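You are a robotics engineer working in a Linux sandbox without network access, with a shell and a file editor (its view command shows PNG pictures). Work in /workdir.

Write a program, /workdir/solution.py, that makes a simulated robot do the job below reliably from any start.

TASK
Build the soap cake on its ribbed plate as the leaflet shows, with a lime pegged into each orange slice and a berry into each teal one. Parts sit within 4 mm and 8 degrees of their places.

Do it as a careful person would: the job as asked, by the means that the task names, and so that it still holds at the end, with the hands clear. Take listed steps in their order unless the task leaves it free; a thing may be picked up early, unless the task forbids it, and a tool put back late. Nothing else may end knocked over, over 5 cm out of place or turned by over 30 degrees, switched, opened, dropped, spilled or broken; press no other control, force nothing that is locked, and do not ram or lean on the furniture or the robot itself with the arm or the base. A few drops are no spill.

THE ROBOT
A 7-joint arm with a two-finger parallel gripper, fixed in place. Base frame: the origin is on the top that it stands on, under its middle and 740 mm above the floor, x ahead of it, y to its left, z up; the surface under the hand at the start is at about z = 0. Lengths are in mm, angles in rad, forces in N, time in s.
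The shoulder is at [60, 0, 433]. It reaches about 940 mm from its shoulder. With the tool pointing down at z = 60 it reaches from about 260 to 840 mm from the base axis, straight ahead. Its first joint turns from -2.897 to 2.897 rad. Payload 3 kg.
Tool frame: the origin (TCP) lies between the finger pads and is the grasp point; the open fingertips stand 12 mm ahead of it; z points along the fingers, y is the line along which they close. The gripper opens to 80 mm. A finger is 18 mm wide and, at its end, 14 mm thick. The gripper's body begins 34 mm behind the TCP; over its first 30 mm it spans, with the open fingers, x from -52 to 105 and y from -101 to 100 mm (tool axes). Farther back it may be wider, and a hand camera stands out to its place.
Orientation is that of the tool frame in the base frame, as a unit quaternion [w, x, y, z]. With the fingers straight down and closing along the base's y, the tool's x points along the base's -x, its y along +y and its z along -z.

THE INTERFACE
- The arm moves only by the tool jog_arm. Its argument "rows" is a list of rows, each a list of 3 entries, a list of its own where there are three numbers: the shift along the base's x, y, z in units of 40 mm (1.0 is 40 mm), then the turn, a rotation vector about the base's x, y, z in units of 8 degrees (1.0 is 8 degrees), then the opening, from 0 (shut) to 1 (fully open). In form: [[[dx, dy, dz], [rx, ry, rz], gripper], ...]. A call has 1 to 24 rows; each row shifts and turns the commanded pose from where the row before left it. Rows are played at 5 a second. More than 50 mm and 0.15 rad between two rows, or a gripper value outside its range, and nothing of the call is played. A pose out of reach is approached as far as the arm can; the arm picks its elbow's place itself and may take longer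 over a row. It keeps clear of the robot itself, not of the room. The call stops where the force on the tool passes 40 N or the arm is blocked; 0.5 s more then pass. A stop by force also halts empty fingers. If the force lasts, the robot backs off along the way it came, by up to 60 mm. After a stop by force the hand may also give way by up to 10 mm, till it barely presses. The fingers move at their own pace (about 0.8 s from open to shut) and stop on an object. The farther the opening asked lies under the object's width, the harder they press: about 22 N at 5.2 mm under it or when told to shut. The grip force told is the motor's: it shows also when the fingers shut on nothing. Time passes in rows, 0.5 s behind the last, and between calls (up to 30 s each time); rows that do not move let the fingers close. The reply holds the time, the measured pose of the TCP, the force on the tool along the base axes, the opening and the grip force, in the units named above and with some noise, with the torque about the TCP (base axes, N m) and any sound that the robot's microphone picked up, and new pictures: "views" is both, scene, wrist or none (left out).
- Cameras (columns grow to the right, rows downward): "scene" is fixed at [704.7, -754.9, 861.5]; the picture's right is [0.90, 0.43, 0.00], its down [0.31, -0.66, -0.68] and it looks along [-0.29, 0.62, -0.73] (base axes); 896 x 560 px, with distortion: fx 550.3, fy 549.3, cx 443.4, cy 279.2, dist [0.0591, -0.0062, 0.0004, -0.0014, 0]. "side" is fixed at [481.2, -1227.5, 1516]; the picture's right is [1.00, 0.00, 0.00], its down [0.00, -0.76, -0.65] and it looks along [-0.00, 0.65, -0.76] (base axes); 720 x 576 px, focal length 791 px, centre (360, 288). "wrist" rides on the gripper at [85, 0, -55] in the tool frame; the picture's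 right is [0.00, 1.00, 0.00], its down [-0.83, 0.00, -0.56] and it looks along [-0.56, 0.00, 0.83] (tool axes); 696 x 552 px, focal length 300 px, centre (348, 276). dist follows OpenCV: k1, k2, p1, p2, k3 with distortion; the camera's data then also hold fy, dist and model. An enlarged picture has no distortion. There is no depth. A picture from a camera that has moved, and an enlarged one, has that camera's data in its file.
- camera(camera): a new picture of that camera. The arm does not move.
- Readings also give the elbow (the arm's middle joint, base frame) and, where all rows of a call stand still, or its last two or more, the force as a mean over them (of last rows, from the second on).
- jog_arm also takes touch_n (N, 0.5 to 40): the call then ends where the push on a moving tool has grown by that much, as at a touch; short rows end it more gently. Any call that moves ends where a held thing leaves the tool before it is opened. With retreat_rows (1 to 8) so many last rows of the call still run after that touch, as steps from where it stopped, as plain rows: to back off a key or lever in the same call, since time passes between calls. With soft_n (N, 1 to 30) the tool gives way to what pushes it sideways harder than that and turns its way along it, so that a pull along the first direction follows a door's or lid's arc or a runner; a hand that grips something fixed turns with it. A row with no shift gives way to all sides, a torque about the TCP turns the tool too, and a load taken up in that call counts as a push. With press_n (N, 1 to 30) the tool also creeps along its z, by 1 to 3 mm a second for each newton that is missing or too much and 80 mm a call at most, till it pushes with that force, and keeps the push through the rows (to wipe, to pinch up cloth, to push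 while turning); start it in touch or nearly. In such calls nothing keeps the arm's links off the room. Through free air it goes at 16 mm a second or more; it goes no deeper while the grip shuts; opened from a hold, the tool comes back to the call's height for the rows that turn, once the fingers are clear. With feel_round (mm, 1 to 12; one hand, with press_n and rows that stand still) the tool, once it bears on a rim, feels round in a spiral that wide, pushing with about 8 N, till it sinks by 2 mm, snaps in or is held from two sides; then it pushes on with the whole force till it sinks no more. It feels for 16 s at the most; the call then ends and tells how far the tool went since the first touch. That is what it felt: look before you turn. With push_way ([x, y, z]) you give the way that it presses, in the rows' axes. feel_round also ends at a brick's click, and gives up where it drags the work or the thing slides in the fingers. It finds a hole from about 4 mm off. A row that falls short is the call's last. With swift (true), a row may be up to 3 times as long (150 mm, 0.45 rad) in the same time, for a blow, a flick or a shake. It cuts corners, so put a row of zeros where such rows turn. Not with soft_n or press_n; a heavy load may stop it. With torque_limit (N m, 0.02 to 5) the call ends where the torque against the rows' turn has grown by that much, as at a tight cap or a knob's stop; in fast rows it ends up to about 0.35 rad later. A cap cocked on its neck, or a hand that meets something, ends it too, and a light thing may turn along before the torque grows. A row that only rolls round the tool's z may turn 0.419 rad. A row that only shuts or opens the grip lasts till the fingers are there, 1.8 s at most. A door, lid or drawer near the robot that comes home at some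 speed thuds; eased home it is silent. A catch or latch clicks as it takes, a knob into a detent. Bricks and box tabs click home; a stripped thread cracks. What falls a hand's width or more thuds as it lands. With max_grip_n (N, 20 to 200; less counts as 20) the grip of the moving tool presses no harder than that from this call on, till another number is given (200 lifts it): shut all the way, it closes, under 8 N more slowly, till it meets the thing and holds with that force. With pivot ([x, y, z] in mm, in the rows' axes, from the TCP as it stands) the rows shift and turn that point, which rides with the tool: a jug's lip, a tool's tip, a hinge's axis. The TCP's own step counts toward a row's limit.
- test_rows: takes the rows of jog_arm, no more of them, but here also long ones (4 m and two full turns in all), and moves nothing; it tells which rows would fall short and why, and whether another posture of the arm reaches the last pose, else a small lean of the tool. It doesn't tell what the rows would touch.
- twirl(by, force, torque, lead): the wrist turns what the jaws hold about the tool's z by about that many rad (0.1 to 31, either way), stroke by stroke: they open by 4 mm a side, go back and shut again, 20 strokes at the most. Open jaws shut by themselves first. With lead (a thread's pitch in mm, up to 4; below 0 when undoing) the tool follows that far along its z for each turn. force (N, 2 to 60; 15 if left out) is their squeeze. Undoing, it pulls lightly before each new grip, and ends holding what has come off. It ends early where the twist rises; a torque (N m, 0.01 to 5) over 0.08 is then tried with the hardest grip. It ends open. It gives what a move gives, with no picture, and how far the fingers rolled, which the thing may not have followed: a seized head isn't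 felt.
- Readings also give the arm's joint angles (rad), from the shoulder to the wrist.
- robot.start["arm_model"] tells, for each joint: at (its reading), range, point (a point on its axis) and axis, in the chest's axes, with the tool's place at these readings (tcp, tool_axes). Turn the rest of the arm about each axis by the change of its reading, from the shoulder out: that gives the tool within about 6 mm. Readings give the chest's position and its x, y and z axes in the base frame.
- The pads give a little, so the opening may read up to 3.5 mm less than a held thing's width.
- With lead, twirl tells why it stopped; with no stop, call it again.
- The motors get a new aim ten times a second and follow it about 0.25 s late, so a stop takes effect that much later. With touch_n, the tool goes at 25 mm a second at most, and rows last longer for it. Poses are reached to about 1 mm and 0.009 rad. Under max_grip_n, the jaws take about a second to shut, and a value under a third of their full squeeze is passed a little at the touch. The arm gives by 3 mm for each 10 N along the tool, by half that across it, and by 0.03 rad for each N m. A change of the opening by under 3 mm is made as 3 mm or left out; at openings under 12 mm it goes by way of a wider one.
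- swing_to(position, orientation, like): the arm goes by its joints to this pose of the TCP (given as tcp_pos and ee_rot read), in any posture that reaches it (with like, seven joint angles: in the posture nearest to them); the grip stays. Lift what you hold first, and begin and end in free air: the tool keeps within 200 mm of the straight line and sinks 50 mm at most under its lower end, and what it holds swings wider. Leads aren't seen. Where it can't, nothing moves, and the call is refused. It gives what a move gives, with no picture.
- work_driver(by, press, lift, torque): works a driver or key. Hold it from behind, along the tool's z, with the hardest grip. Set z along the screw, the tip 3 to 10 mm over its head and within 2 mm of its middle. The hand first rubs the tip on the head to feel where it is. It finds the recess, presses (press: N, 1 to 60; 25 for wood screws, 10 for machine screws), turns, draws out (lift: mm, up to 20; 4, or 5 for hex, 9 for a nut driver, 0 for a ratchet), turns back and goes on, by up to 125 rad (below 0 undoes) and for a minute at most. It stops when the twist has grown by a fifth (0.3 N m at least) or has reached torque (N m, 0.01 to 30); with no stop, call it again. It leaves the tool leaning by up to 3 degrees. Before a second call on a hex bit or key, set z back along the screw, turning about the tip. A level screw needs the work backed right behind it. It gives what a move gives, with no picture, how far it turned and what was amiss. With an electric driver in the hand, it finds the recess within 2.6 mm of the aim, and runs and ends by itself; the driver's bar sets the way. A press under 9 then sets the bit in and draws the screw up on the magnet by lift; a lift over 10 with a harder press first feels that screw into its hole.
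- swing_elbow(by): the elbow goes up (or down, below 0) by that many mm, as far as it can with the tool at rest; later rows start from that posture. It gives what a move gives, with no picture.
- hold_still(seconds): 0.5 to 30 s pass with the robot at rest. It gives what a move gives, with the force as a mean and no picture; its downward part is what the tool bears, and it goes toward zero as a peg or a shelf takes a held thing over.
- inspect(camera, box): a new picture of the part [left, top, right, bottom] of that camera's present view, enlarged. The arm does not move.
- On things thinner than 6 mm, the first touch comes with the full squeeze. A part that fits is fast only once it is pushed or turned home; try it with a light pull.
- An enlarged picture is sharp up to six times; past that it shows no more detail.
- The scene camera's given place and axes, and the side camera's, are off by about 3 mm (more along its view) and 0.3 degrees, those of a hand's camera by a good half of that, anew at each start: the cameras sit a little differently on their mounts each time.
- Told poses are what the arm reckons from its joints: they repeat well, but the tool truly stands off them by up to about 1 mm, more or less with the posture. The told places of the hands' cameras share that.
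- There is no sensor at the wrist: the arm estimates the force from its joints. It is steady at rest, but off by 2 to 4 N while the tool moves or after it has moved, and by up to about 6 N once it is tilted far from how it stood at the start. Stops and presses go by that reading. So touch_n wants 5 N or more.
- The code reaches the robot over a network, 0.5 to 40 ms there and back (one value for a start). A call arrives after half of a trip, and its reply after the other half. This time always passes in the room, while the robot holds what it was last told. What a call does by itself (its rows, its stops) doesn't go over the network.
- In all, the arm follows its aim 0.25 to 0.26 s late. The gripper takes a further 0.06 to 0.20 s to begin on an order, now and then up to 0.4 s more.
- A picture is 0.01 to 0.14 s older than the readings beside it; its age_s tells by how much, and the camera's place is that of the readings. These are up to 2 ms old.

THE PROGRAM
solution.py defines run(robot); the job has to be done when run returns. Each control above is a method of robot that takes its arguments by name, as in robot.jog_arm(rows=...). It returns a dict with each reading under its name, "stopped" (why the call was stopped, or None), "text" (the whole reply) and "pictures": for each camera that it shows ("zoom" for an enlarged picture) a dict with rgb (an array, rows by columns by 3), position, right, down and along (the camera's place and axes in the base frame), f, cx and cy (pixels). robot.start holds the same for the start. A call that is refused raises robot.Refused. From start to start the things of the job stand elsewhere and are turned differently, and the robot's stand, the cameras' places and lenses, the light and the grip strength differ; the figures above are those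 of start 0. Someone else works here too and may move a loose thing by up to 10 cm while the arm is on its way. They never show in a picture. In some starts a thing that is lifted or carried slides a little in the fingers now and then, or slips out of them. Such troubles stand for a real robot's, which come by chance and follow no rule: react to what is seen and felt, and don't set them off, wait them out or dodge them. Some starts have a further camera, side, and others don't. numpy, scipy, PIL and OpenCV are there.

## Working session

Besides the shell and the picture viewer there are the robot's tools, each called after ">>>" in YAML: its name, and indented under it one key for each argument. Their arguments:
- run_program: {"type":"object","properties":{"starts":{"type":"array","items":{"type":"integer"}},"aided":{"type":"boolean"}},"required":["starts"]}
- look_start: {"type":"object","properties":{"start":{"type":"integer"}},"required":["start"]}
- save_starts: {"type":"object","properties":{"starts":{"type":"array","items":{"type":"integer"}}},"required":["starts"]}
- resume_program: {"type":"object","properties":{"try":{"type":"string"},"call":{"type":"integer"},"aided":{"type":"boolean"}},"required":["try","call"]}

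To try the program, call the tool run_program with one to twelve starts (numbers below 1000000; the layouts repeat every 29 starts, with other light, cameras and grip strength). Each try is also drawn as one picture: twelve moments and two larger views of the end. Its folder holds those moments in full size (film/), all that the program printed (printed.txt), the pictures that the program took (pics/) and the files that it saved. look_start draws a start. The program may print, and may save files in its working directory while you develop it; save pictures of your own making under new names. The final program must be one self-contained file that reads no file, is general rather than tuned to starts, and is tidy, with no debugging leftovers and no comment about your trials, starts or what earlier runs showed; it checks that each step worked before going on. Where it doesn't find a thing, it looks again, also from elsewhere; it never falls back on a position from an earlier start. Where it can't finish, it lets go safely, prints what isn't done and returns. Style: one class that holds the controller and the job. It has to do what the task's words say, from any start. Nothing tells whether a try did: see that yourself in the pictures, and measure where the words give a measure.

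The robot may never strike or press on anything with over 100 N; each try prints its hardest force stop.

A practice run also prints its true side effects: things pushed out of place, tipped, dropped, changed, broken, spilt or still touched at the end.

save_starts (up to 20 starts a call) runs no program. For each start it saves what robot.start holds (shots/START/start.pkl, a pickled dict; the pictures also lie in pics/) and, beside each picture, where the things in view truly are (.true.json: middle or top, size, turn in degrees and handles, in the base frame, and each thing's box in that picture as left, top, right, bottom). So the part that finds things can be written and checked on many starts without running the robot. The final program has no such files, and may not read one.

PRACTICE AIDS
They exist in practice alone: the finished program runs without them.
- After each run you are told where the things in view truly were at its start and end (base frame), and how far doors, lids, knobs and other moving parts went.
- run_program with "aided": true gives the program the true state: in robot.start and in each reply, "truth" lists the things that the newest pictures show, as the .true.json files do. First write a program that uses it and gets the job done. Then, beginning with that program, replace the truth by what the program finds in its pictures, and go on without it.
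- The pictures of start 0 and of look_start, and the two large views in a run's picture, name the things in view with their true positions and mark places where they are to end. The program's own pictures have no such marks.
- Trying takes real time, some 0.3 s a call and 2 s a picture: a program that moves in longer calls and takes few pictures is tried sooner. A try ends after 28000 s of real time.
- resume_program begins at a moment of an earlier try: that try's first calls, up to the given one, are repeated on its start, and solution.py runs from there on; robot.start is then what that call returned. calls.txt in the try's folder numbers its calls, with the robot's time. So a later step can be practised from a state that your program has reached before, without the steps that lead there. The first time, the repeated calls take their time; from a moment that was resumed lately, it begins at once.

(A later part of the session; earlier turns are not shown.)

>>> run_program:
  starts: [3,4,5,8,10,13,14,15,16,18,19,20]

```text
start 3: the program ran to its end; ended at 851 s after 690 calls; force stops 0; side effects: none; picture: runs/017_start3/film.png
truly, at the start (base frame, mm): lemongrass soap slice middle [464.0, 287.0, 24.0], turned 52.0 degrees; pegged soap lime middle [531.0, 220.0, 25.0], turned 87.0 degrees; mint soap slice middle [594.0, 410.0, 25.0], turned -39.0 degrees; soap berry middle [237.0, 117.0, 9.0], turned -137.0 degrees; lemongrass soap slice middle [877.0, 203.0, 29.0], turned 20.0 degrees; pegged soap lime middle [318.0, 139.0, 16.0], turned 81.0 degrees; mint soap slice middle [695.0, 433.0, 29.0], turned 164.0 degrees; soap berry middle [366.0, -48.0, 30.0], turned -135.0 degrees; lemongrass soap slice middle [789.0, 369.0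, 27.0], turned 13.0 degrees; pegged soap lime middle [474.0, -168.0, 25.0], turned 173.0 degrees; mint soap slice middle [710.0, 85.0, 29.0], turned 133.0 degrees; soap berry middle [346.0, -267.0, 26.0], turned -51.0 degrees; lemongrass soap slice middle [603.0, 182.0, 29.0], turned 135.0 degrees; pegged soap lime middle [509.0, -98.0, 25.0], turned -7.0 degrees; mint soap slice middle [667.0, 246.0, 29.0], turned 135.0 degrees; soap berry middle [587.0, -7.0, 26.0], turned 108.0 degrees
truly, at the end (base frame, mm): lemongrass soap slice middle [426.0, 126.0, 45.0], turned 135.0 degrees; pegged soap lime middle [507.0, 129.0, 69.0], turned 134.0 degrees; mint soap slice middle [465.0, 31.0, 45.0], turned -90.0 degrees; soap berry middle [467.0, 146.0, 70.0], turned -146.0 degrees; lemongrass soap slice middle [426.0, 47.0, 45.0], turned -135.0 degrees; pegged soap lime middle [425.0, 128.0, 69.0], turned 45.0 degrees; mint soap slice middle [466.0, 143.0, 45.0], turned 90.0 degrees; soap berry middle [466.0, 28.0, 70.0], turned 146.0 degrees; lemongrass soap slice middle [505.0, 127.0, 45.0], turned 45.0 degrees; pegged soap lime middle [507.0, 45.0, 69.0], turned 45.0 degrees; mint soap slice middle [522.0, 86.0, 45.0], turned 0.0 degrees; soap berry middle [409.0, 87.0, 70.0], turned 16.0 degrees; lemongrass soap slice middle [505.0, 47.0, 45.0], turned -45.0 degrees; pegged soap lime middle [425.0, 46.0, 69.0], turned -45.0 degrees; mint soap slice middle [410.0, 87.0, 45.0], turned -180.0 degrees; soap berry middle [524.0, 87.0, 70.0], turned 146.0 degrees
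1653s 2 setbacks; The cake is complete.

start 4: the program ran to its end; ended at 1598 s after 1086 calls; force stops 0; side effects: none; picture: runs/017_start4/film.png
truly, at the start (base frame, mm): lemongrass soap slice middle [517.0, 341.0, 24.0], turned -115.0 degrees; pegged soap lime middle [235.0, 18.0, 25.0], turned -143.0 degrees; mint soap slice middle [692.0, 300.0, 29.0], turned -31.0 degrees; soap berry middle [346.0, 135.0, 26.0], turned -123.0 degrees; lemongrass soap slice middle [767.0, 216.0, 29.0], turned 135.0 degrees; pegged soap lime middle [223.0, -70.0, 16.0], turned -137.0 degrees; mint soap slice middle [466.0, 424.0, 20.0], turned 41.0 degrees; soap berry middle [676.0, 32.0, 26.0], turned 97.0 degrees; lemongrass soap slice middle [766.0, 345.0, 29.0], turned 135.0 degrees; pegged soap lime middle [525.0, -51.0, 25.0], turned 55.0 degrees; mint soap slice middle [598.0, -1.0, 29.0], turned 127.0 degrees; soap berry middle [281.0, -190.0, 26.0], turned 60.0 degrees; lemongrass soap slice middle [688.0, 167.0, 29.0], turned 137.0 degrees; pegged soap lime middle [466.0, -121.0, 25.0], turned 176.0 degrees; mint soap slice middle [837.0, 294.0, 29.0], turned 109.0 degrees; soap berry middle [578.0, -81.0, 26.0], turned 178.0 degrees
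truly, at the end (base frame, mm): lemongrass soap slice middle [540.0, 82.0, 45.0], turned -45.0 degrees; pegged soap lime middle [542.0, 163.0, 69.0], turned -45.0 degrees; mint soap slice middle [501.0, 178.0, 45.0], turned 89.0 degrees; soap berry middle [346.0, 135.0, 26.0], turned -123.0 degrees; lemongrass soap slice middle [461.0, 161.0, 45.0], turned 136.0 degrees; pegged soap lime middle [223.0, -70.0, 16.0], turned -137.0 degrees; mint soap slice middle [500.0, 66.0, 45.0], turned -90.0 degrees; soap berry middle [676.0, 32.0, 26.0], turned 97.0 degrees; lemongrass soap slice middle [461.0, 83.0, 45.0], turned -135.0 degrees; pegged soap lime middle [359.0, -273.0, 16.0], turned -169.0 degrees; mint soap slice middle [445.0, 121.0, 45.0], turned -180.0 degrees; soap berry middle [281.0, -190.0, 26.0], turned 60.0 degrees; lemongrass soap slice middle [540.0, 161.0, 45.0], turned 45.0 degrees; pegged soap lime middle [459.0, 162.0, 69.0], turned -135.0 degrees; mint soap slice middle [557.0, 121.0, 45.0], turned 0.0 degrees; soap berry middle [578.0, -81.0, 26.0], turned 178.0 degrees
2787s 6 setbacks; CUT

start 5: the program ran to its end; ended at 909 s after 739 calls; force stops 0; side effects: none; picture: runs/017_start5/film.png
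truly, at the start (base frame, mm): lemongrass soap slice middle [474.0, 481.0, 20.0], turned -108.0 degrees; pegged soap lime middle [235.0, -86.0, 25.0], turned 26.0 degrees; mint soap slice middle [703.0, 401.0, 29.0], turned -142.0 degrees; soap berry middle [234.0, 3.0, 26.0], turned -29.0 degrees; lemongrass soap slice middle [776.0, 200.0, 29.0], turned 22.0 degrees; pegged soap lime middle [269.0, 48.0, 25.0], turned -179.0 degrees; mint soap slice middle [766.0, 448.0, 29.0], turned -127.0 degrees; soap berry middle [506.0, -58.0, 26.0], turned -89.0 degrees; lemongrass soap slice middle [823.0, 315.0, 29.0], turned 166.0 degrees; pegged soap lime middle [362.0, -52.0, 29.0], turned -135.0 degrees; mint soap slice middle [737.0, 116.0, 29.0], turned -152.0 degrees; soap berry middle [414.0, -226.0, 26.0], turned 105.0 degrees; lemongrass soap slice middle [638.0, 217.0, 29.0], turned 135.0 degrees; pegged soap lime middle [546.0, -24.0, 25.0], turned -134.0 degrees; mint soap slice middle [703.0, 292.0, 29.0], turned -41.0 degrees; soap berry middle [649.0, 22.0, 26.0], turned 51.0 degrees
truly, at the end (base frame, mm): lemongrass soap slice middle [461.0, 82.0, 45.0], turned -136.0 degrees; pegged soap lime middle [460.0, 163.0, 69.0], turned 45.0 degrees; mint soap slice middle [501.0, 65.0, 45.0], turned -90.0 degrees; soap berry middle [501.0, 178.0, 70.0], turned 66.0 degrees; lemongrass soap slice middle [461.0, 161.0, 45.0], turned 135.0 degrees; pegged soap lime middle [541.0, 81.0, 69.0], turned 45.0 degrees; mint soap slice middle [557.0, 121.0, 45.0], turned 0.0 degrees; soap berry middle [443.0, 121.0, 70.0], turned -110.0 degrees; lemongrass soap slice middle [539.0, 83.0, 45.0], turned -45.0 degrees; pegged soap lime middle [459.0, 81.0, 69.0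], turned -45.0 degrees; mint soap slice middle [445.0, 121.0, 45.0], turned -180.0 degrees; soap berry middle [501.0, 62.0, 70.0], turned 176.0 degrees; lemongrass soap slice middle [541.0, 161.0, 45.0], turned 45.0 degrees; pegged soap lime middle [543.0, 163.0, 69.0], turned -44.0 degrees; mint soap slice middle [501.0, 176.0, 45.0], turned 90.0 degrees; soap berry middle [560.0, 122.0, 70.0], turned 117.0 degrees
1688s 4 setbacks; The cake is complete.

start 8: the program ran to its end; ended at 864 s after 685 calls; force stops 0; side effects: none; picture: runs/017_start8/film.png
truly, at the start (base frame, mm): lemongrass soap slice middle [432.0, 251.0, 25.0], turned -45.0 degrees; pegged soap lime middle [187.0, 11.0, 16.0], turned 140.0 degrees; mint soap slice middle [767.0, 398.0, 26.0], turned 141.0 degrees; soap berry middle [233.0, -155.0, 26.0], turned 115.0 degrees; lemongrass soap slice middle [836.0, 332.0, 26.0], turned 9.0 degrees; pegged soap lime middle [192.0, -125.0, 25.0], turned -46.0 degrees; mint soap slice middle [625.0, 346.0, 29.0], turned 48.0 degrees; soap berry middle [600.0, 48.0, 26.0], turned -142.0 degrees; lemongrass soap slice middle [730.0, 309.0, 29.0], turned 135.0 degrees; pegged soap lime middle [502.0, -122.0, 25.0], turned -153.0 degrees; mint soap slice middle [602.0, 157.0, 29.0], turned -70.0 degrees; soap berry middle [375.0, -213.0, 26.0], turned -92.0 degrees; lemongrass soap slice middle [563.0, -24.0, 29.0], turned 175.0 degrees; pegged soap lime middle [443.0, -207.0, 25.0], turned -24.0 degrees; mint soap slice middle [667.0, 246.0, 29.0], turned 135.0 degrees; soap berry middle [412.0, -166.0, 26.0], turned 79.0 degrees
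truly, at the end (base frame, mm): lemongrass soap slice middle [427.0, 47.0, 45.0], turned -136.0 degrees; pegged soap lime middle [508.0, 44.0, 69.0], turned 46.0 degrees; mint soap slice middle [465.0, 30.0, 45.0], turned -91.0 degrees; soap berry middle [466.0, 27.0, 70.0], turned -171.0 degrees; lemongrass soap slice middle [427.0, 126.0, 45.0], turned 135.0 degrees; pegged soap lime middle [426.0, 46.0, 69.0], turned -45.0 degrees; mint soap slice middle [466.0, 143.0, 45.0], turned 90.0 degrees; soap berry middle [525.0, 87.0, 70.0], turned -136.0 degrees; lemongrass soap slice middle [505.0, 126.0, 45.0], turned 45.0 degrees; pegged soap lime middle [508.0, 128.0, 69.0], turned -45.0 degrees; mint soap slice middle [410.0, 87.0, 45.0], turned 180.0 degrees; soap berry middle [466.0, 145.0, 70.0], turned -1.0 degrees; lemongrass soap slice middle [506.0, 46.0, 45.0], turned -44.0 degrees; pegged soap lime middle [425.0, 127.0, 69.0], turned -136.0 degrees; mint soap slice middle [522.0, 87.0, 45.0], turned 0.0 degrees; soap berry middle [407.0, 87.0, 70.0], turned 99.0 degrees
1638s 0 setbacks; The cake is complete.

start 10: the program ran to its end; ended at 1521 s after 1159 calls; force stops 0; side effects: none; picture: runs/017_start10/film.png
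truly, at the start (base frame, mm): lemongrass soap slice middle [555.0, 241.0, 29.0], turned 46.0 degrees; pegged soap lime middle [302.0, 118.0, 16.0], turned -150.0 degrees; mint soap slice middle [517.0, 342.0, 23.0], turned -147.0 degrees; soap berry middle [188.0, -52.0, 26.0], turned 7.0 degrees; lemongrass soap slice middle [834.0, 142.0, 29.0], turned 135.0 degrees; pegged soap lime middle [217.0, -159.0, 25.0], turned 114.0 degrees; mint soap slice middle [715.0, 432.0, 29.0], turned -178.0 degrees; soap berry middle [541.0, -117.0, 26.0], turned -13.0 degrees; lemongrass soap slice middle [789.0, 202.0, 29.0], turned 35.0 degrees; pegged soap lime middle [523.0, -42.0, 25.0], turned 48.0 degrees; mint soap slice middle [643.0, 41.0, 29.0], turned -85.0 degrees; soap berry middle [378.0, -267.0, 26.0], turned 33.0 degrees; lemongrass soap slice middle [603.0, 182.0, 29.0], turned 135.0 degrees; pegged soap lime middle [422.0, -50.0, 25.0], turned 37.0 degrees; mint soap slice middle [805.0, 361.0, 26.0], turned 140.0 degrees; soap berry middle [606.0, -19.0, 26.0], turned 132.0 degrees
truly, at the end (base frame, mm): lemongrass soap slice middle [504.0, 126.0, 45.0], turned 45.0 degrees; pegged soap lime middle [506.0, 44.0, 69.0], turned 45.0 degrees; mint soap slice middle [465.0, 142.0, 45.0], turned 91.0 degrees; soap berry middle [407.0, 87.0, 70.0], turned -69.0 degrees; lemongrass soap slice middle [505.0, 46.0, 45.0], turned -46.0 degrees; pegged soap lime middle [424.0, 128.0, 69.0], turned 45.0 degrees; mint soap slice middle [410.0, 87.0, 45.0], turned -180.0 degrees; soap berry middle [465.0, 27.0, 70.0], turned 52.0 degrees; lemongrass soap slice middle [426.0, 47.0, 45.0], turned -135.0 degrees; pegged soap lime middle [506.0, 128.0, 69.0],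 turned 134.0 degrees; mint soap slice middle [465.0, 30.0, 45.0], turned -90.0 degrees; soap berry middle [464.0, 145.0, 70.0], turned 33.0 degrees; lemongrass soap slice middle [426.0, 126.0, 45.0], turned 135.0 degrees; pegged soap lime middle [424.0, 46.0, 69.0], turned 134.0 degrees; mint soap slice middle [522.0, 86.0, 45.0], turned 0.0 degrees; soap berry middle [523.0, 86.0, 70.0], turned 154.0 degrees
2540s 27 setbacks; Not done: core, cream

start 13: the program ran to its end; ended at 1496 s after 1026 calls; force stops 0; side effects: none; picture: runs/017_start13/film.png
truly, at the start (base frame, mm): lemongrass soap slice middle [697.0, 410.0, 29.0], turned 158.0 degrees; pegged soap lime middle [180.0, 6.0, 16.0], turned 85.0 degrees; mint soap slice middle [383.0, 323.0, 20.0], turned -37.0 degrees; soap berry middle [173.0, -116.0, 26.0], turned 163.0 degrees; lemongrass soap slice middle [741.0, 307.0, 29.0], turned -63.0 degrees; pegged soap lime middle [251.0, 26.0, 25.0], turned -22.0 degrees; mint soap slice middle [569.0, 319.0, 29.0], turned 134.0 degrees; soap berry middle [366.0, -48.0, 30.0], turned -135.0 degrees; lemongrass soap slice middle [846.0, 219.0, 29.0], turned -49.0 degrees; pegged soap lime middle [439.0, -37.0, 16.0], turned 115.0 degrees; mint soap slice middle [512.0, -71.0, 29.0], turned 137.0 degrees; soap berry middle [320.0, -215.0, 26.0], turned 161.0 degrees; lemongrass soap slice middle [692.0, 69.0, 29.0], turned -81.0 degrees; pegged soap lime middle [574.0, -44.0, 25.0], turned -139.0 degrees; mint soap slice middle [667.0, 246.0, 29.0], turned 135.0 degrees; soap berry middle [442.0, -137.0, 26.0], turned -64.0 degrees
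truly, at the end (base frame, mm): lemongrass soap slice middle [504.0, 47.0, 45.0], turned -45.0 degrees; pegged soap lime middle [180.0, 6.0, 16.0], turned 85.0 degrees; mint soap slice middle [465.0, 30.0, 45.0], turned -90.0 degrees; soap berry middle [173.0, -116.0, 26.0], turned 163.0 degrees; lemongrass soap slice middle [504.0, 125.0, 45.0], turned 45.0 degrees; pegged soap lime middle [423.0, 45.0, 69.0], turned -45.0 degrees; mint soap slice middle [409.0, 86.0, 45.0], turned -180.0 degrees; soap berry middle [366.0, -48.0, 30.0], turned -135.0 degrees; lemongrass soap slice middle [425.0, 125.0, 45.0], turned 135.0 degrees; pegged soap lime middle [570.0, 284.0, 16.0], turned -10.0 degrees; mint soap slice middle [521.0, 86.0, 45.0], turned 0.0 degrees; soap berry middle [320.0, -215.0, 26.0], turned 161.0 degrees; lemongrass soap slice middle [425.0, 47.0, 45.0], turned -135.0 degrees; pegged soap lime middle [507.0, 128.0, 69.0], turned -45.0 degrees; mint soap slice middle [464.0, 143.0, 45.0], turned 90.0 degrees; soap berry middle [442.0, -137.0, 26.0], turned -64.0 degrees
2491s 3 setbacks; Not done: lime, lime, berry, berry, berry, berry, cream

start 14: the program ran to its end; ended at 766 s after 627 calls; force stops 0; side effects: none; picture: runs/017_start14/film.png
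truly, at the start (base frame, mm): lemongrass soap slice middle [624.0, 304.0, 29.0], turned -141.0 degrees; pegged soap lime middle [196.0, -121.0, 25.0], turned 77.0 degrees; mint soap slice middle [671.0, 406.0, 29.0], turned -62.0 degrees; soap berry middle [344.0, 163.0, 17.0], turned 126.0 degrees; lemongrass soap slice middle [768.0, 152.0, 29.0], turned 23.0 degrees; pegged soap lime middle [260.0, 102.0, 16.0], turned 40.0 degrees; mint soap slice middle [390.0, 302.0, 20.0], turned 47.0 degrees; soap berry middle [549.0, -110.0, 26.0], turned -76.0 degrees; lemongrass soap slice middle [730.0, 309.0, 29.0], turned 135.0 degrees; pegged soap lime middle [473.0, -144.0, 25.0], turned 113.0 degrees; mint soap slice middle [638.0, 44.0, 29.0], turned -15.0 degrees; soap berry middle [395.0, -217.0, 26.0], turned 88.0 degrees; lemongrass soap slice middle [603.0, 182.0, 29.0], turned 135.0 degrees; pegged soap lime middle [516.0, -51.0, 25.0], turned 25.0 degrees; mint soap slice middle [666.0, 246.0, 29.0], turned 135.0 degrees; soap berry middle [463.0, -94.0, 26.0], turned 59.0 degrees
truly, at the end (base frame, mm): lemongrass soap slice middle [504.0, 46.0, 45.0], turned -45.0 degrees; pegged soap lime middle [424.0, 129.0, 69.0], turned 45.0 degrees; mint soap slice middle [521.0, 86.0, 45.0], turned 0.0 degrees; soap berry middle [465.0, 145.0, 70.0], turned 37.0 degrees; lemongrass soap slice middle [504.0, 126.0, 45.0], turned 45.0 degrees; pegged soap lime middle [506.0, 43.0, 69.0], turned 45.0 degrees; mint soap slice middle [409.0, 87.0, 45.0], turned -180.0 degrees; soap berry middle [523.0, 86.0, 70.0], turned -22.0 degrees; lemongrass soap slice middle [426.0, 127.0, 45.0], turned 136.0 degrees; pegged soap lime middle [423.0, 46.0, 69.0], turned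 -45.0 degrees; mint soap slice middle [465.0, 31.0, 45.0], turned -90.0 degrees; soap berry middle [465.0, 29.0, 70.0], turned 175.0 degrees; lemongrass soap slice middle [425.0, 47.0, 45.0], turned -135.0 degrees; pegged soap lime middle [506.0, 128.0, 69.0], turned 134.0 degrees; mint soap slice middle [466.0, 142.0, 45.0], turned 90.0 degrees; soap berry middle [407.0, 87.0, 70.0], turned 35.0 degrees
1426s 0 setbacks; The cake is complete.

start 15: the program ran to its end; ended at 754 s after 649 calls; force stops 0; side effects: none; picture: runs/017_start15/film.png
truly, at the start (base frame, mm): lemongrass soap slice middle [486.0, 403.0, 20.0], turned -26.0 degrees; pegged soap lime middle [322.0, 152.0, 16.0], turned -37.0 degrees; mint soap slice middle [421.0, 253.0, 24.0], turned 3.0 degrees; soap berry middle [235.0, 61.0, 17.0], turned 129.0 degrees; lemongrass soap slice middle [810.0, 121.0, 29.0], turned -131.0 degrees; pegged soap lime middle [280.0, 83.0, 16.0], turned 73.0 degrees; mint soap slice middle [627.0, 369.0, 29.0], turned -132.0 degrees; soap berry middle [464.0, -22.0, 18.0], turned -62.0 degrees; lemongrass soap slice middle [730.0, 309.0, 29.0], turned 135.0 degrees; pegged soap lime middle [564.0, -51.0, 25.0], turned 103.0 degrees; mint soap slice middle [673.0, 75.0, 29.0], turned 113.0 degrees; soap berry middle [269.0, -202.0, 26.0], turned -46.0 degrees; lemongrass soap slice middle [603.0, 182.0, 29.0], turned 135.0 degrees; pegged soap lime middle [517.0, -115.0, 25.0], turned -156.0 degrees; mint soap slice middle [667.0, 246.0, 29.0], turned 135.0 degrees; soap berry middle [450.0, -175.0, 26.0], turned 55.0 degrees
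truly, at the end (base frame, mm): lemongrass soap slice middle [505.0, 46.0, 45.0], turned -45.0 degrees; pegged soap lime middle [322.0, 152.0, 16.0], turned -37.0 degrees; mint soap slice middle [521.0, 86.0, 45.0], turned -1.0 degrees; soap berry middle [235.0, 61.0, 17.0], turned 129.0 degrees; lemongrass soap slice middle [426.0, 126.0, 45.0], turned 136.0 degrees; pegged soap lime middle [280.0, 83.0, 16.0], turned 73.0 degrees; mint soap slice middle [465.0, 142.0, 45.0], turned 90.0 degrees; soap berry middle [464.0, -22.0, 18.0], turned -62.0 degrees; lemongrass soap slice middle [505.0, 127.0, 45.0], turned 45.0 degrees; pegged soap lime middle [564.0, -51.0, 25.0], turned 103.0 degrees; mint soap slice middle [465.0, 30.0, 45.0], turned -91.0 degrees; soap berry middle [269.0, -202.0, 26.0], turned -46.0 degrees; lemongrass soap slice middle [427.0, 47.0, 45.0], turned -135.0 degrees; pegged soap lime middle [517.0, -115.0, 25.0], turned -156.0 degrees; mint soap slice middle [409.0, 86.0, 45.0], turned -180.0 degrees; soap berry middle [450.0, -175.0, 26.0], turned 55.0 degrees
1284s 29 setbacks; Not done: core, lime, lime, lime, lime, berry, berry, berry, berry, cream

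start 16: the program ran to its end; ended at 1244 s after 1019 calls; force stops 0; side effects: none; picture: runs/017_start16/film.png
truly, at the start (base frame, mm): lemongrass soap slice middle [549.0, 394.0, 20.0], turned 15.0 degrees; pegged soap lime middle [395.0, 205.0, 16.0], turned 177.0 degrees; mint soap slice middle [460.0, 329.0, 20.0], turned -30.0 degrees; soap berry middle [279.0, 63.0, 26.0], turned 102.0 degrees; lemongrass soap slice middle [750.0, 153.0, 29.0], turned 127.0 degrees; pegged soap lime middle [194.0, -40.0, 25.0], turned -20.0 degrees; mint soap slice middle [706.0, 467.0, 26.0], turned -30.0 degrees; soap berry middle [527.0, -79.0, 26.0], turned -144.0 degrees; lemongrass soap slice middle [733.0, 287.0, 29.0], turned 124.0 degrees; pegged soap lime middle [327.0, -88.0, 29.0], turned -135.0 degrees; mint soap slice middle [662.0, 94.0, 29.0], turned -150.0 degrees; soap berry middle [303.0, -224.0, 26.0], turned -55.0 degrees; lemongrass soap slice middle [594.0, 204.0, 29.0], turned 55.0 degrees; pegged soap lime middle [595.0, 6.0, 25.0], turned 167.0 degrees; mint soap slice middle [667.0, 246.0, 29.0], turned 135.0 degrees; soap berry middle [435.0, -195.0, 26.0], turned -123.0 degrees
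truly, at the end (base frame, mm): lemongrass soap slice middle [505.0, 46.0, 45.0], turned -45.0 degrees; pegged soap lime middle [426.0, 44.0, 69.0], turned 135.0 degrees; mint soap slice middle [465.0, 30.0, 45.0], turned -91.0 degrees; soap berry middle [279.0, 63.0, 26.0], turned 102.0 degrees; lemongrass soap slice middle [505.0, 127.0, 45.0], turned 45.0 degrees; pegged soap lime middle [124.0, -37.0, 7.0], turned 68.0 degrees; mint soap slice middle [522.0, 87.0, 45.0], turned 0.0 degrees; soap berry middle [527.0, -78.0, 26.0], turned -144.0 degrees; lemongrass soap slice middle [426.0, 126.0, 45.0], turned 135.0 degrees; pegged soap lime middle [507.0, 45.0, 69.0], turned -135.0 degrees; mint soap slice middle [409.0, 87.0, 45.0], turned 180.0 degrees; soap berry middle [303.0, -224.0, 26.0], turned -55.0 degrees; lemongrass soap slice middle [426.0, 46.0, 45.0], turned -135.0 degrees; pegged soap lime middle [508.0, 129.0, 69.0], turned 135.0 degrees; mint soap slice middle [465.0, 143.0, 45.0], turned 90.0 degrees; soap berry middle [435.0, -194.0, 26.0], turned -123.0 degrees
2045s 20 setbacks; Not done: lime, berry, berry, berry, berry, cream

start 18: the program ran to its end; ended at 1605 s after 1056 calls; force stops 0; side effects: none; picture: runs/017_start18/film.png
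truly, at the start (base frame, mm): lemongrass soap slice middle [680.0, 487.0, 24.0], turned -151.0 degrees; pegged soap lime middle [269.0, 117.0, 16.0], turned 103.0 degrees; mint soap slice middle [592.0, 285.0, 29.0], turned 19.0 degrees; soap berry middle [183.0, -149.0, 26.0], turned 116.0 degrees; lemongrass soap slice middle [824.0, 170.0, 29.0], turned -43.0 degrees; pegged soap lime middle [157.0, -124.0, 25.0], turned 130.0 degrees; mint soap slice middle [784.0, 399.0, 24.0], turned -79.0 degrees; soap berry middle [489.0, -139.0, 26.0], turned 139.0 degrees; lemongrass soap slice middle [730.0, 309.0, 29.0], turned 135.0 degrees; pegged soap lime middle [404.0, -31.0, 25.0], turned -153.0 degrees; mint soap slice middle [708.0, 92.0, 29.0], turned 154.0 degrees; soap berry middle [424.0, -226.0, 26.0], turned 28.0 degrees; lemongrass soap slice middle [631.0, 147.0, 29.0], turned -22.0 degrees; pegged soap lime middle [455.0, -159.0, 16.0], turned 93.0 degrees; mint soap slice middle [667.0, 246.0, 29.0], turned 135.0 degrees; soap berry middle [620.0, -40.0, 26.0], turned -98.0 degrees
truly, at the end (base frame, mm): lemongrass soap slice middle [505.0, 47.0, 45.0], turned -45.0 degrees; pegged soap lime middle [423.0, 45.0, 69.0], turned 135.0 degrees; mint soap slice middle [465.0, 31.0, 45.0], turned -90.0 degrees; soap berry middle [183.0, -149.0, 26.0], turned 116.0 degrees; lemongrass soap slice middle [426.0, 126.0, 45.0], turned 135.0 degrees; pegged soap lime middle [507.0, 46.0, 69.0], turned 44.0 degrees; mint soap slice middle [466.0, 143.0, 45.0], turned 90.0 degrees; soap berry middle [489.0, -139.0, 26.0], turned 139.0 degrees; lemongrass soap slice middle [505.0, 127.0, 45.0], turned 46.0 degrees; pegged soap lime middle [507.0, 129.0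, 69.0], turned -45.0 degrees; mint soap slice middle [522.0, 87.0, 45.0], turned 0.0 degrees; soap berry middle [424.0, -226.0, 26.0], turned 28.0 degrees; lemongrass soap slice middle [425.0, 47.0, 45.0], turned -135.0 degrees; pegged soap lime middle [570.0, 283.0, 16.0], turned -81.0 degrees; mint soap slice middle [411.0, 86.0, 45.0], turned -180.0 degrees; soap berry middle [620.0, -40.0, 26.0], turned -98.0 degrees
2722s 1 setbacks; Not done: lime, berry, berry, berry, berry, cream

start 19: the program ran to its end; ended at 1436 s after 1019 calls; force stops 0; side effects: none; picture: runs/017_start19/film.png
truly, at the start (base frame, mm): lemongrass soap slice middle [538.0, 247.0, 29.0], turned 135.0 degrees; pegged soap lime middle [371.0, 172.0, 16.0], turned -62.0 degrees; mint soap slice middle [528.0, 378.0, 20.0], turned 130.0 degrees; soap berry middle [270.0, 78.0, 17.0], turned 100.0 degrees; lemongrass soap slice middle [876.0, 188.0, 29.0], turned 169.0 degrees; pegged soap lime middle [209.0, -186.0, 25.0], turned -19.0 degrees; mint soap slice middle [449.0, 470.0, 20.0], turned -54.0 degrees; soap berry middle [489.0, -130.0, 26.0], turned 147.0 degrees; lemongrass soap slice middle [768.0, 347.0, 29.0], turned -57.0 degrees; pegged soap lime middle [472.0, -77.0, 16.0], turned 140.0 degrees; mint soap slice middle [609.0, 2.0, 29.0], turned -171.0 degrees; soap berry middle [274.0, -236.0, 26.0], turned 139.0 degrees; lemongrass soap slice middle [603.0, 182.0, 29.0], turned 135.0 degrees; pegged soap lime middle [537.0, -67.0, 25.0], turned -171.0 degrees; mint soap slice middle [667.0, 246.0, 29.0], turned 135.0 degrees; soap berry middle [429.0, -175.0, 26.0], turned 137.0 degrees
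truly, at the end (base frame, mm): lemongrass soap slice middle [426.0, 47.0, 45.0], turned -134.0 degrees; pegged soap lime middle [424.0, 46.0, 69.0], turned 135.0 degrees; mint soap slice middle [465.0, 31.0, 45.0], turned -90.0 degrees; soap berry middle [270.0, 78.0, 17.0], turned 100.0 degrees; lemongrass soap slice middle [505.0, 48.0, 45.0], turned -45.0 degrees; pegged soap lime middle [507.0, 46.0, 69.0], turned 46.0 degrees; mint soap slice middle [409.0, 87.0, 45.0], turned 179.0 degrees; soap berry middle [625.0, 243.0, 26.0], turned -170.0 degrees; lemongrass soap slice middle [426.0, 126.0, 45.0], turned 135.0 degrees; pegged soap lime middle [535.0, 253.0, 16.0], turned -81.0 degrees; mint soap slice middle [521.0, 86.0, 45.0], turned 0.0 degrees; soap berry middle [274.0, -236.0, 26.0], turned 139.0 degrees; lemongrass soap slice middle [505.0, 127.0, 45.0], turned 45.0 degrees; pegged soap lime middle [507.0, 129.0, 69.0], turned -45.0 degrees; mint soap slice middle [466.0, 143.0, 45.0], turned 90.0 degrees; soap berry middle [429.0, -175.0, 26.0], turned 137.0 degrees
2503s 2 setbacks; Not done: lime, berry, berry, berry, berry, cream

start 20: the program ran to its end; ended at 1043 s after 824 calls; force stops 0; side effects: none; picture: runs/017_start20/film.png
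truly, at the start (base frame, mm): lemongrass soap slice middle [312.0, 223.0, 20.0], turned -100.0 degrees; pegged soap lime middle [235.0, 6.0, 25.0], turned -101.0 degrees; mint soap slice middle [585.0, 334.0, 29.0], turned -141.0 degrees; soap berry middle [287.0, 90.0, 17.0], turned -178.0 degrees; lemongrass soap slice middle [805.0, 158.0, 29.0], turned 75.0 degrees; pegged soap lime middle [161.0, -130.0, 25.0], turned -131.0 degrees; mint soap slice middle [683.0, 480.0, 26.0], turned 31.0 degrees; soap berry middle [550.0, -99.0, 26.0], turned -28.0 degrees; lemongrass soap slice middle [887.0, 211.0, 29.0], turned 170.0 degrees; pegged soap lime middle [327.0, -88.0, 29.0], turned -135.0 degrees; mint soap slice middle [705.0, 79.0, 29.0], turned -67.0 degrees; soap berry middle [256.0, -174.0, 26.0], turned 33.0 degrees; lemongrass soap slice middle [586.0, 201.0, 29.0], turned -33.0 degrees; pegged soap lime middle [494.0, -85.0, 25.0], turned -146.0 degrees; mint soap slice middle [667.0, 246.0, 29.0], turned 135.0 degrees; soap berry middle [635.0, -23.0, 26.0], turned -33.0 degrees
truly, at the end (base frame, mm): lemongrass soap slice middle [425.0, 126.0, 45.0], turned 135.0 degrees; pegged soap lime middle [506.0, 44.0, 69.0], turned -135.0 degrees; mint soap slice middle [464.0, 30.0, 45.0], turned -90.0 degrees; soap berry middle [465.0, 27.0, 70.0], turned -154.0 degrees; lemongrass soap slice middle [505.0, 46.0, 45.0], turned -45.0 degrees; pegged soap lime middle [423.0, 128.0, 69.0], turned -136.0 degrees; mint soap slice middle [409.0, 85.0, 45.0], turned 180.0 degrees; soap berry middle [465.0, 145.0, 70.0], turned 37.0 degrees; lemongrass soap slice middle [505.0, 125.0, 45.0], turned 45.0 degrees; pegged soap lime middle [423.0, 46.0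, 69.0], turned -45.0 degrees; mint soap slice middle [521.0, 86.0, 45.0], turned 0.0 degrees; soap berry middle [407.0, 85.0, 70.0], turned -29.0 degrees; lemongrass soap slice middle [425.0, 46.0, 45.0], turned -135.0 degrees; pegged soap lime middle [507.0, 127.0, 69.0], turned -45.0 degrees; mint soap slice middle [465.0, 143.0, 45.0], turned 90.0 degrees; soap berry middle [524.0, 86.0, 70.0], turned 21.0 degrees
1880s 5 setbacks; The cake is complete.
```

```bash
cd /workdir && python tmp/lg.py 017 10 15 -m 30
```

```text
== 017_start10
   118 REFUSED swing_to it found no way there; nothing moved [0.84, 0.07, -0.58, 2.14, -0.65, 0.91, -0.92] [1.27, -0.68, -1.32, 2.96, -1.22, 0.76, -1.27]
   128 REFUSED swing_to it found no way there; nothing moved [1.21, -0.24, -0.84, 2.96, -0.51, 0.31, -3.06] [2.14, -0.56, -1.46, 2.88, -1.15, 0.82, -3.36]
 134 PICK orange [833.8 141.4 28.3] t0 h135 cost 1.7 w54/68 [827. 153. 45.] lean 22 cam 22 sl 0 -> [505. 47. 25.] t0 l23 0s #19 call 144
   163 fit check_load orange #21 d [-4.2 1.1 1.5] r [ 0.4 -6.4 1.9] sup 0.60
   180 hole confirm #23 [-1.6 2. -0. ]
 270 PICK teal [805.1 360.4 25.8] t15 h140 cost 6.9 w53/79 [807. 362. 49.] lean 23 cam 23 sl -1 -> [409. 86. 25.] t0 l38 0s #39 call 242
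   294 fit check_load teal #41 d [-1.3 -0.2 -0.6] r [-0.5 -4.5 -0.8] sup 0.72
   325 rec teal [558.7 234.9 29. ] t0 h-46 sup 0.97 n3 #43
 438 PICK teal [558.7 234.9 29. ] t0 h-46 cost 1.2 w53/79 [559. 235. 39.] lean 8 cam 8 sl -0 -> [521. 86. 25.] t0 l8 1s #59 call 360
   478 rec teal [670. 176. 28.8] t0 h-90 sup 0.98 n3 #63
       (x2 more)
 601 PICK core [858.4 258.7 37.6] t0 h1 cost 2.1 w54/80 [855. 258. 65.] lean 38 cam 38 sl 0 -> [465. 86. 25.] t0 l38 0s #79 call 483
   659 hole measure_hole #90 [ 0.1 -0.4 2. ]
 659 PICK core [464.3 86.8 53.9] t0 h175 cost 0.0 w54/80 [464. 87. 80.] lean 0 cam 0 sl 0 -> [670. 176. 9.] t0 l0 2s #93 call 523
   700 rec core [670.6 175.9 37.8] t0 h-3 sup 1.01 n3 #97
 700 PICK orange [503. 48.5 47. ] t0 h-45 cost 1.0 w53/63 [503. 48. 55.] lean 0 cam 0 sl 0 -> [505. 47. 25.] t0 l0 1s #98 call 554
   708 fit pick orange #99 d [-0.2 -0.6 0.2] r [ 0.1 0.2 -0.1] sup 0.58
   718 fit check_load orange #100 d [ 0.2 0.5 -0.4] r [-1.9 3.7 -0.4] sup 0.84
 843 PICK lime [301.8 118. 15.7] t0 h30 cost 0.6 w13/39 [301. 119. 31.] lean 15 cam 15 sl 0 -> [506. 44. 53.] t0 l15 1s #129 call 663
   869 hole measure_hole #133 None
 878 PICK lime [ 217.1 -159. 25.6] t0 h-66 cost 0.9 w13/39 [ 218. -158. 41.] lean 25 cam 25 sl -0 -> [424. 127. 53.] t0 l25 1s #135 call 690
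   901 hole measure_hole #139 None
       (x1 more)
 1041 PICK cream [ 265.2 -228.3 23.7] t124 h48 cost 8.1 w32/42 [ 263. -231. 34.] lean 64 cam 64 sl -0 -> [465. 86. 71.] t5 l55 1s #165 call 819
   1072 descend [470. 80. 91.] lean 55 cam -55 sl -0 to 7.0 short 13.0 err [ 0.1 -0. ] 0.4deg F [ 1. -2.8 3.6] STOP
   1076 descend [468. 82. 90.] lean 55 cam -55 sl -0 to 7.0 short 13.1 err [ 0.3 -0.7] 0.4deg F [-0.4 -2. 2. ] STOP
   1100 hole measure_hole #181 None
   1100 SEARCH [465. 86. 65.] {'core': 1}
   1128 rec core [465.5 86.6 53.8] t179 h-165 sup 0.50 n3 #182
   1140 rec core [465.7 86.5 53.6] t179 h-157 sup 0.55 n3 #184
... 54 more; last:    1521 ### Not done: core, cream
== 017_start15
 340 PICK teal [672.5 75. 28.9] t0 h113 cost 1.5 w53/79 [672. 75. 46.] lean 8 cam 8 sl -0 -> [465. 30. 25.] t0 l8 1s #54 call 294
   392 rec teal [575.1 280.5 29.1] t0 h-45 sup 0.88 n3 #58
 428 PICK core [854.6 318.9 33.5] t13 h46 cost 5.3 w54/80 [852. 320. 62.] lean 33 cam 33 sl 4 -> [465. 86. 25.] t0 l45 0s #64 call 355
   449 SEARCH [849. 315. 5.] {'core': 1}
   467 ### Setback: the fingers missed a core part.
   467 SEARCH [705. 242. 0.] {'core': 1}
   486 rec core [952.1 312.7 29. ] t0 h-0 sup 1.01 n3 #66
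   496 rec core [951.9 312.9 29. ] t0 h-4 sup 1.01 n3 #68
   496 ### Setback: no grasp for any core part.
   505 rec core [952.1 312.9 29.1] t0 h4 sup 1.01 n3 #70
   505 ### Setback: no grasp for any core part.
   514 rec core [951.9 312.8 29. ] t0 h-3 sup 1.02 n3 #72
   514 ### Setback: no grasp for any core part.
   523 rec core [952. 312.9 29.1] t0 h-2 sup 1.02 n3 #74
   523 ### Setback: no grasp for any core part.
   533 rec core [951.7 312.8 29.1] t0 h-3 sup 1.02 n3 #76
   533 ### Setback: no grasp for any core part.
   542 rec core [952. 312.9 29.1] t0 h4 sup 1.02 n3 #78
   542 ### Setback: no grasp for any core part.
   551 rec core [952. 313. 28.9] t0 h-4 sup 1.01 n3 #80
   551 ### Setback: no grasp for any core part.
   560 rec core [952.1 313. 29. ] t0 h-3 sup 1.02 n3 #82
   560 ### Setback: no grasp for any core part.
   569 rec core [952. 312.8 29. ] t0 h-3 sup 1.01 n3 #84
   569 ### Setback: no grasp for any core part.
   578 rec core [952.1 313. 28.9] t0 h-3 sup 1.02 n3 #86
   578 ### Setback: no grasp for any core part.
   587 rec core [952.1 312.9 29.1] t0 h-3 sup 1.01 n3 #88
   587 ### Setback: no grasp for any core part.
   596 rec core [952. 312.9 29.2] t0 h-4 sup 1.01 n3 #90
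... 34 more; last:    754 ### Not done: core, lime, lime, lime, lime, berry, berry, berry, berry, cream
```

```bash
cd /workdir && for s in 4 13 18 19 16; do echo == $s; grep -E "PICK (lime|berry)|###" runs/017_start$s/log.txt | sed -E 's/ +/ /g; s/\. / /g; s/\.\]/]/g; s/ call.*//' | cut -c1-150 | head -14; done
```

```text
== 4
 176 ### Setback: a orange part slid in the fingers.
 445 PICK lime [525 -51.5 25.3] t0 h-125 cost 0.0 w13/39 [525 -52 41] lean 0 cam 0 sl 0 -> [542 163 53] t0 l0 0s #74
 507 ### Setback: a lime part does not go into its place.
 544 ### Setback: a lime part does not go into its place.
 584 ### Setback: a lime part does not go into its place.
 624 PICK lime [ 466.5 -121.3 25.4] t0 h176 cost 0.1 w13/39 [ 466 -121 41] lean 0 cam -0 sl 0 -> [460 163 53] t0 l0 1s #115
 654 PICK lime [235.5 17 24.8] t0 h-143 cost 1.6 w13/39 [237 15 40] lean 37 cam 37 sl 0 -> [542 163 53] t0 l38 1s #121
 685 PICK lime [ 390.3 -263.7 16.7] t94 h-108 cost 1.7 w32/58 [ 391 -264 26] lean 4 cam 1 sl -4 -> [ 350 -285 17] t92 l5 18s #127
 742 PICK lime [ 361.8 -274.6 17.1] t94 h-178 cost 1.9 w32/46 [ 363 -275 26] lean 6 cam 4 sl -4 -> [ 350 -285 17] t92 l2 16s #132
 802 PICK lime [ 361.3 -275.1 17.1] t94 h-92 cost 1.7 w32/58 [ 362 -275 26] lean 5 cam 1 sl -4 -> [ 350 -285 17] t92 l5 18s #137
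 869 PICK lime [ 361.1 -274.4 17 ] t95 h-94 cost 1.9 w32/46 [ 362 -274 26] lean 5 cam 1 sl -5 -> [ 350 -285 17] t92 l5 18s #142
 936 PICK lime [ 361.1 -274.1 16.9] t95 h-94 cost 1.9 w46/60 [ 361 -273 26] lean 5 cam 2 sl -4 -> [ 350 -263 17] t92 l1 17s #147
 993 PICK lime [ 361.3 -273.5 16.8] t94 h-175 cost 1.8 w32/58 [ 362 -273 26] lean 6 cam 4 sl 4 -> [ 372 -263 17] t92 l2 16s #152
 1053 PICK lime [ 361.6 -275.7 16.9] t94 h4 cost 1.7 w32/58 [ 361 -276 26] lean 5 cam 1 sl 4 -> [ 372 -263 17] t92 l5 18s #157
== 13
 456 ### Setback: a teal part slipped out of the fingers.
 462 ### Setback: a teal part has shifted.
 503 ### Setback: the fingers missed a teal part.
 598 PICK lime [573.6 -44.4 24.8] t0 h-139 cost 0.0 w13/39 [574 -44 41] lean 0 cam -0 sl 0 -> [506 127 52] t0 l0 0s #82
 628 PICK lime [250.5 25.9 25.1] t0 h157 cost 1.4 w13/27 [251 28 40] lean 33 cam 33 sl 0 -> [423 45 53] t0 l32 1s #88
 656 PICK lime [438.3 -37.3 15.6] t96 h-87 cost 1.7 ROUGH w46/72 [438 -38 25] lean 1 cam -1 sl -0 -> [654 172 19] t96 l1 7s #94
 704 PICK lime [669.2 175.5 16.1] t99 h-141 cost 2.3 w46/56 [669 176 25] lean 4 cam 1 sl -4 -> [559 275 17] t92 l6 27s #97
 770 PICK lime [570 285.6 15.8] t100 h-157 cost 1.6 ROUGH w46/72 [570 285 25] lean 0 cam 0 sl -0 -> [654 176 21] t100 l0 7s #102
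 820 PICK lime [669 176.8 15.8] t99 h-156 cost 1.6 ROUGH w46/72 [669 177 25] lean 2 cam 2 sl 0 -> [559 275 21] t99 l2 6s #105
 868 PICK lime [572.4 286 15.8] t100 h-157 cost 1.6 ROUGH w46/72 [572 286 25] lean 0 cam 0 sl 0 -> [654 176 21] t100 l0 7s #108
 923 PICK lime [669.7 176.6 16 ] t100 h-158 cost 1.6 ROUGH w46/72 [670 177 25] lean 0 cam 0 sl 0 -> [559 275 21] t100 l0 7s #111
 972 PICK lime [569.8 284.1 15.8] t100 h-156 cost 1.6 ROUGH w46/72 [570 284 25] lean 0 cam 0 sl 0 -> [654 176 21] t100 l0 7s #114
 1027 PICK lime [669.7 176.2 15.7] t99 h158 cost 1.6 ROUGH w46/72 [670 176 25] lean 2 cam 2 sl 0 -> [559 274 21] t99 l2 9s #117
 1078 PICK lime [568 285.5 16 ] t101 h-115 cost 2.9 w46/54 [569 288 25] lean 4 cam 1 sl -4 -> [559 275 17] t92 l8 24s #120
== 18
 413 ### Setback: the fingers missed a teal part.
 572 PICK lime [405.6 -31.4 25.8] t0 h27 cost 0.2 w13/27 [406 -31 42] lean 0 cam 0 sl -0 -> [507 128 53] t0 l0 0s #77
 603 PICK lime [269.7 117.9 16.4] t0 h-78 cost 0.4 w13/39 [271 118 32] lean 15 cam 15 sl 0 -> [424 45 52] t0 l15 1s #83
 633 PICK lime [ 156.8 -124.9 25.6] t0 h-50 cost 4.1 w46/72 [ 159 -128 30] lean 35 cam 35 sl -0 way [ 39 -47] -> [507 45 53] t5 l30 3s #89
 668 PICK lime [507 45.1 68.9] t1 h-16 cost 0.6 w13/23 [507 45 85] lean 1 cam -0 sl -1 -> [508 45 52] t0 l0 1s #95
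 698 PICK lime [ 454.9 -159 17 ] t95 h105 cost 3.2 w46/54 [ 451 -157 26] lean 5 cam 2 sl 4 -> [560 271 17] t92 l1 17s #101
 760 PICK lime [571.5 282.6 16.9] t93 h-85 cost 1.7 w46/72 [571 283 26] lean 4 cam 1 sl -4 -> [560 271 17] t92 l1 15s #106
 818 PICK lime [570.6 283.1 17.2] t93 h-85 cost 1.7 w46/72 [570 283 26] lean 4 cam 1 sl -4 -> [560 271 17] t92 l1 15s #111
 875 PICK lime [571.1 283 17 ] t93 h-85 cost 1.7 w46/72 [571 283 26] lean 4 cam 1 sl -4 -> [560 271 17] t92 l1 15s #116
 932 PICK lime [571.7 281.7 16.8] t93 h173 cost 1.7 w46/72 [572 281 26] lean 4 cam 1 sl 4 -> [560 271 17] t92 l1 15s #121
 995 PICK lime [571.1 282.3 17.2] t93 h173 cost 1.7 w46/72 [572 282 26] lean 4 cam 1 sl 4 -> [560 271 17] t92 l1 15s #126
 1051 PICK lime [571 282 17.2] t94 h-85 cost 1.7 w46/72 [571 282 26] lean 4 cam 1 sl -4 -> [560 271 17] t92 l1 15s #131
 1114 PICK lime [570.6 282.9 16.8] t94 h-87 cost 1.7 w46/72 [570 283 26] lean 4 cam 1 sl -4 -> [560 271 17] t92 l1 24s #136
 1179 PICK lime [570.8 282.4 17.1] t93 h-84 cost 1.7 w46/72 [570 283 26] lean 4 cam 1 sl -4 -> [560 271 17] t92 l1 16s #141
== 19
 240 ### Setback: a orange part slid in the fingers.
 496 PICK lime [536.8 -67 25.2] t0 h9 cost 0.0 w13/39 [537 -67 41] lean 0 cam 0 sl -0 -> [507 129 52] t0 l0 0s #79
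 526 PICK lime [370.4 172.8 15.3] t0 h-62 cost 1.6 w13/27 [367 171 36] lean 10 cam 10 sl -0 -> [423 46 52] t0 l10 1s #85
 560 PICK lime [ 208.5 -185.9 25 ] t0 h-19 cost 0.6 w13/39 [ 208 -187 41] lean 18 cam 18 sl 0 -> [506 46 52] t0 l18 1s #91
 593 PICK berry [ 488.5 -129.1 24.9] t0 h-2 cost 0.0 w20/46 [ 488 -129 34] lean 0 cam -0 sl -0 -> [625 242 9] t0 l0 1s #97
 633 PICK lime [471.4 -76.6 16.7] t93 h137 cost 2.1 w46/60 [473 -77 26] lean 5 cam -2 sl 4 -> [649 127 17] t92 l3 13s #102
 685 PICK lime [665.5 127.4 16.9] t93 h-127 cost 1.7 w46/72 [665 128 26] lean 4 cam 1 sl -4 -> [649 127 17] t92 l1 10s #107
 741 PICK lime [665.7 127.2 16.6] t93 h126 cost 1.9 w46/60 [666 127 26] lean 4 cam 1 sl 4 -> [649 127 17] t92 l1 10s #112
 798 PICK lime [665.3 128.2 16.7] t93 h-128 cost 1.7 w46/72 [665 129 26] lean 4 cam 1 sl -4 -> [649 127 17] t92 l1 9s #117
 849 PICK lime [665.4 127.7 16.6] t93 h-129 cost 1.8 w46/60 [665 128 26] lean 4 cam 1 sl -4 -> [649 127 17] t92 l1 9s #122
 904 ### Setback: the fingers missed a lime part.
 904 PICK lime [703.7 83.6 16.7] t93 h128 cost 2.4 w32/42 [704 85 26] lean 9 cam 8 sl 3 -> [654 138 17] t92 l13 10s #125
 953 PICK lime [666 127.6 16.7] t94 h179 cost 1.9 w46/60 [667 128 26] lean 5 cam 2 sl -4 -> [524 241 17] t92 l1 10s #130
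 1008 PICK lime [535.5 253.2 16.6] t93 h-81 cost 1.7 w46/72 [535 254 26] lean 4 cam 0 sl -4 -> [524 241 17] t92 l1 10s #135
== 16
 160 ### Setback: a orange part slipped out of the fingers.
 372 ### Setback: a teal part slipped out of the fingers.
 532 PICK lime [595.5 4.5 25.3] t0 h-13 cost 0.1 w13/39 [595 4 41] lean 0 cam 0 sl -0 -> [507 128 52] t0 l0 0s #79
 566 PICK lime [395.4 204.7 15.2] t0 h-3 cost 0.0 w13/39 [395 205 31] lean 0 cam 0 sl -0 -> [425 44 52] t0 l0 0s #85
 595 PICK lime [327 -88.5 28.2] t0 h-135 cost 0.3 w13/39 [327 -89 44] lean 2 cam 2 sl -0 -> [507 43 53] t0 l3 0s #91
 622 PICK lime [194.7 -40.1 25.4] t0 h160 cost 4.5 w46/60 [200 -42 32] lean 43 cam 43 sl 0 -> [425 127 52] t5 l38 1s #97
 648 ### Setback: the fingers missed a lime part.
 682 ### Setback: no grasp for any lime part.
 697 ### Setback: not found yet: lime.
 740 ### Setback: no grasp for any lime part.
 759 ### Setback: not found yet: lime.
 802 ### Setback: no grasp for any lime part.
 844 ### Setback: no grasp for any lime part.
 862 ### Setback: not found yet: lime.
```

```bash
cd /workdir && python tmp/lg.py 017 16 -a 622 650; echo; python tmp/lg.py 017 15 -a 428 450; echo;  python tmp/lg.py 017 13 -a 425 505; echo; python tmp/lg.py 017 18 -a 365 415; echo; python tmp/lg.py 017 19 -a 849 905
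```

```text
 622 fit confirm lime #96 d [ 0.3 0.6 -0.3] r [-0.7 -0.6 -0.2] sup 1.04
 622 PICK lime [194.7 -40.1 25.4] t0 h160 cost 4.5 w46/60 [200. -42. 32.] lean 43 cam 43 sl 0 -> [425. 127. 52.] t5 l38 1s #97 call 511
 627 fit pick lime #98 d [-0.6 0.1 0. ] r [-0. 0. -0.1] sup 1.05
 634 descend to 0.0 short -0.4 err [-0.3 -0.1] 0.4deg F [-0.4 -0.7 -2. ]
 634 stopped jog_arm stopped in row 1: the held thing left the tool; the commanded pose is now the measured one [-1.0, -2.3, -1.7]
 635 closed 29.9 0.1
 638 SEARCH [194. -40. 9.] {'lime': 1}
 644 REFUSED swing_to it found no way there; nothing moved [-0.16, -0.77, -0.13, 2.9, -0.1, 1.79, 0.0] [0.36, -0.73, -0.58, 2.96, -0.32, 1.69, 0.18]
 648 ### Setback: the fingers missed a lime part.
 648 SEARCH [367. 187. 0.] {'lime': 1}

 428 hole confirm #63 [-0.6 0.5 -0. ]
 428 PICK core [854.6 318.9 33.5] t13 h46 cost 5.3 w54/80 [852. 320. 62.] lean 33 cam 33 sl 4 -> [465. 86. 25.] t0 l45 0s #64 call 355
 436 fit pick core #65 d [-0.9 0.2 0. ] r [ 0. 0. -1.1] sup 1.00
 443 descend to 0.0 short -0.7 err [-0.1 -0.1] 0.2deg F [ 3.4 -1.5 1.3]
 446 closed 0.0 12.2
 449 SEARCH [849. 315. 5.] {'core': 1}

 428 descend to 0.0 short 0.5 err [ 0.5 -0.4] 0.3deg F [-1.9 1.1 1.4]
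 429 closed 52.8 25.2
 429 stopped jog_arm stopped in row 5: the held thing left the tool; the commanded pose is now the measured one [-1.1, 1.8, -1.2]
 435 SEARCH [383. 323. 86.] {'teal': 1}
 456 rec teal [384.3 325.8 22.8] t15 h-34 sup 0.45 n3 #57
 456 ### Setback: a teal part slipped out of the fingers.
 456 PICK teal [384.3 325.8 22.8] t15 h-34 cost 1.6 w53/79 [380. 326. 39.] lean 15 cam -8 sl -13 -> [465. 30. 25.] t0 l0 1s #58 call 391
 462 fit pick teal #59 d [-0.1 -1.7 0.1] r [-0.1 -0.1 -9.7] sup 0.53
 462 ### Setback: a teal part has shifted.
 462 PICK teal [384.3 324.1 22.9] t15 h-44 cost 1.6 w53/79 [380. 325. 39.] lean 15 cam -8 sl -13 -> [465. 30. 25.] t0 l0 1s #60 call 395
 466 fit pick teal #61 d [-0.5 0.3 0. ] r [0. 0. 1.4] sup 0.42
 473 descend to 0.0 short 0.3 err [0.8 0.5] 0.1deg F [-0.1 0.6 -2.2]
 474 closed 56.7 25.0
 477 SEARCH [389. 324. 4.] {'teal': 1}
 503 rec teal [382.5 324.8 20.4] t0 h-32 sup 0.64 n3 #62
 503 ### Setback: the fingers missed a teal part.
 503 PICK teal [382.5 324.8 20.4] t0 h-32 cost 1.1 w53/79 [383. 325. 37.] lean 0 cam -0 sl 0 -> [465. 30. 25.] t0 l0 1s #63 call 426

 365 hole confirm #44 [ 0.8 -0.7 -0. ]
 365 PICK teal [708.4 91.9 28.8] t0 h154 cost 4.3 w53/61 [709. 94. 52.] lean 30 cam 30 sl 0 -> [410. 87. 25.] t0 l30 1s #45 call 299
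 374 fit pick teal #46 d [ 0. 0.5 -0. ] r [ 0.1 -0. 0. ] sup 0.81
 380 descend to 0.0 short -0.0 err [-0.1 0.8] 0.3deg F [0.1 0.6 0. ]
 383 closed 0.0 34.2
 387 SEARCH [708. 92. 9.] {'teal': 1}
 413 rec teal [745.8 125.6 29.3] t0 h149 sup 0.97 n3 #47
 413 ### Setback: the fingers missed a teal part.
 413 PICK teal [745.8 125.6 29.3] t0 h149 cost 0.9 w53/79 [746. 126. 44.] lean 7 cam 7 sl -0 -> [466. 31. 25.] t0 l8 1s #48 call 332

 849 rec lime [665.4 127.7 16.6] t93 h-129 sup 1.08 n3 #121
 849 PICK lime [665.4 127.7 16.6] t93 h-129 cost 1.8 w46/60 [665. 128. 26.] lean 4 cam 1 sl -4 -> [649. 127. 17.] t92 l1 9s #122 call 647
 866 fit pick lime #123 d [-0.5 0.2 0. ] r [ 0. -0. 0.] sup 1.08
 872 descend to 0.0 short 1.1 err [-0. 0.2] 0.2deg F [-1.6 0.8 0.2]
 874 closed 0.0 17.8
 877 SEARCH [649. 128. 18.] {'lime': 1}
 904 rec lime [703.7 83.6 16.7] t93 h128 sup 1.08 n3 #124
 904 ### Setback: the fingers missed a lime part.
 904 PICK lime [703.7 83.6 16.7] t93 h128 cost 2.4 w32/42 [704. 85. 26.] lean 9 cam 8 sl 3 -> [654. 138. 17.] t92 l13 10s #125 call 682
```

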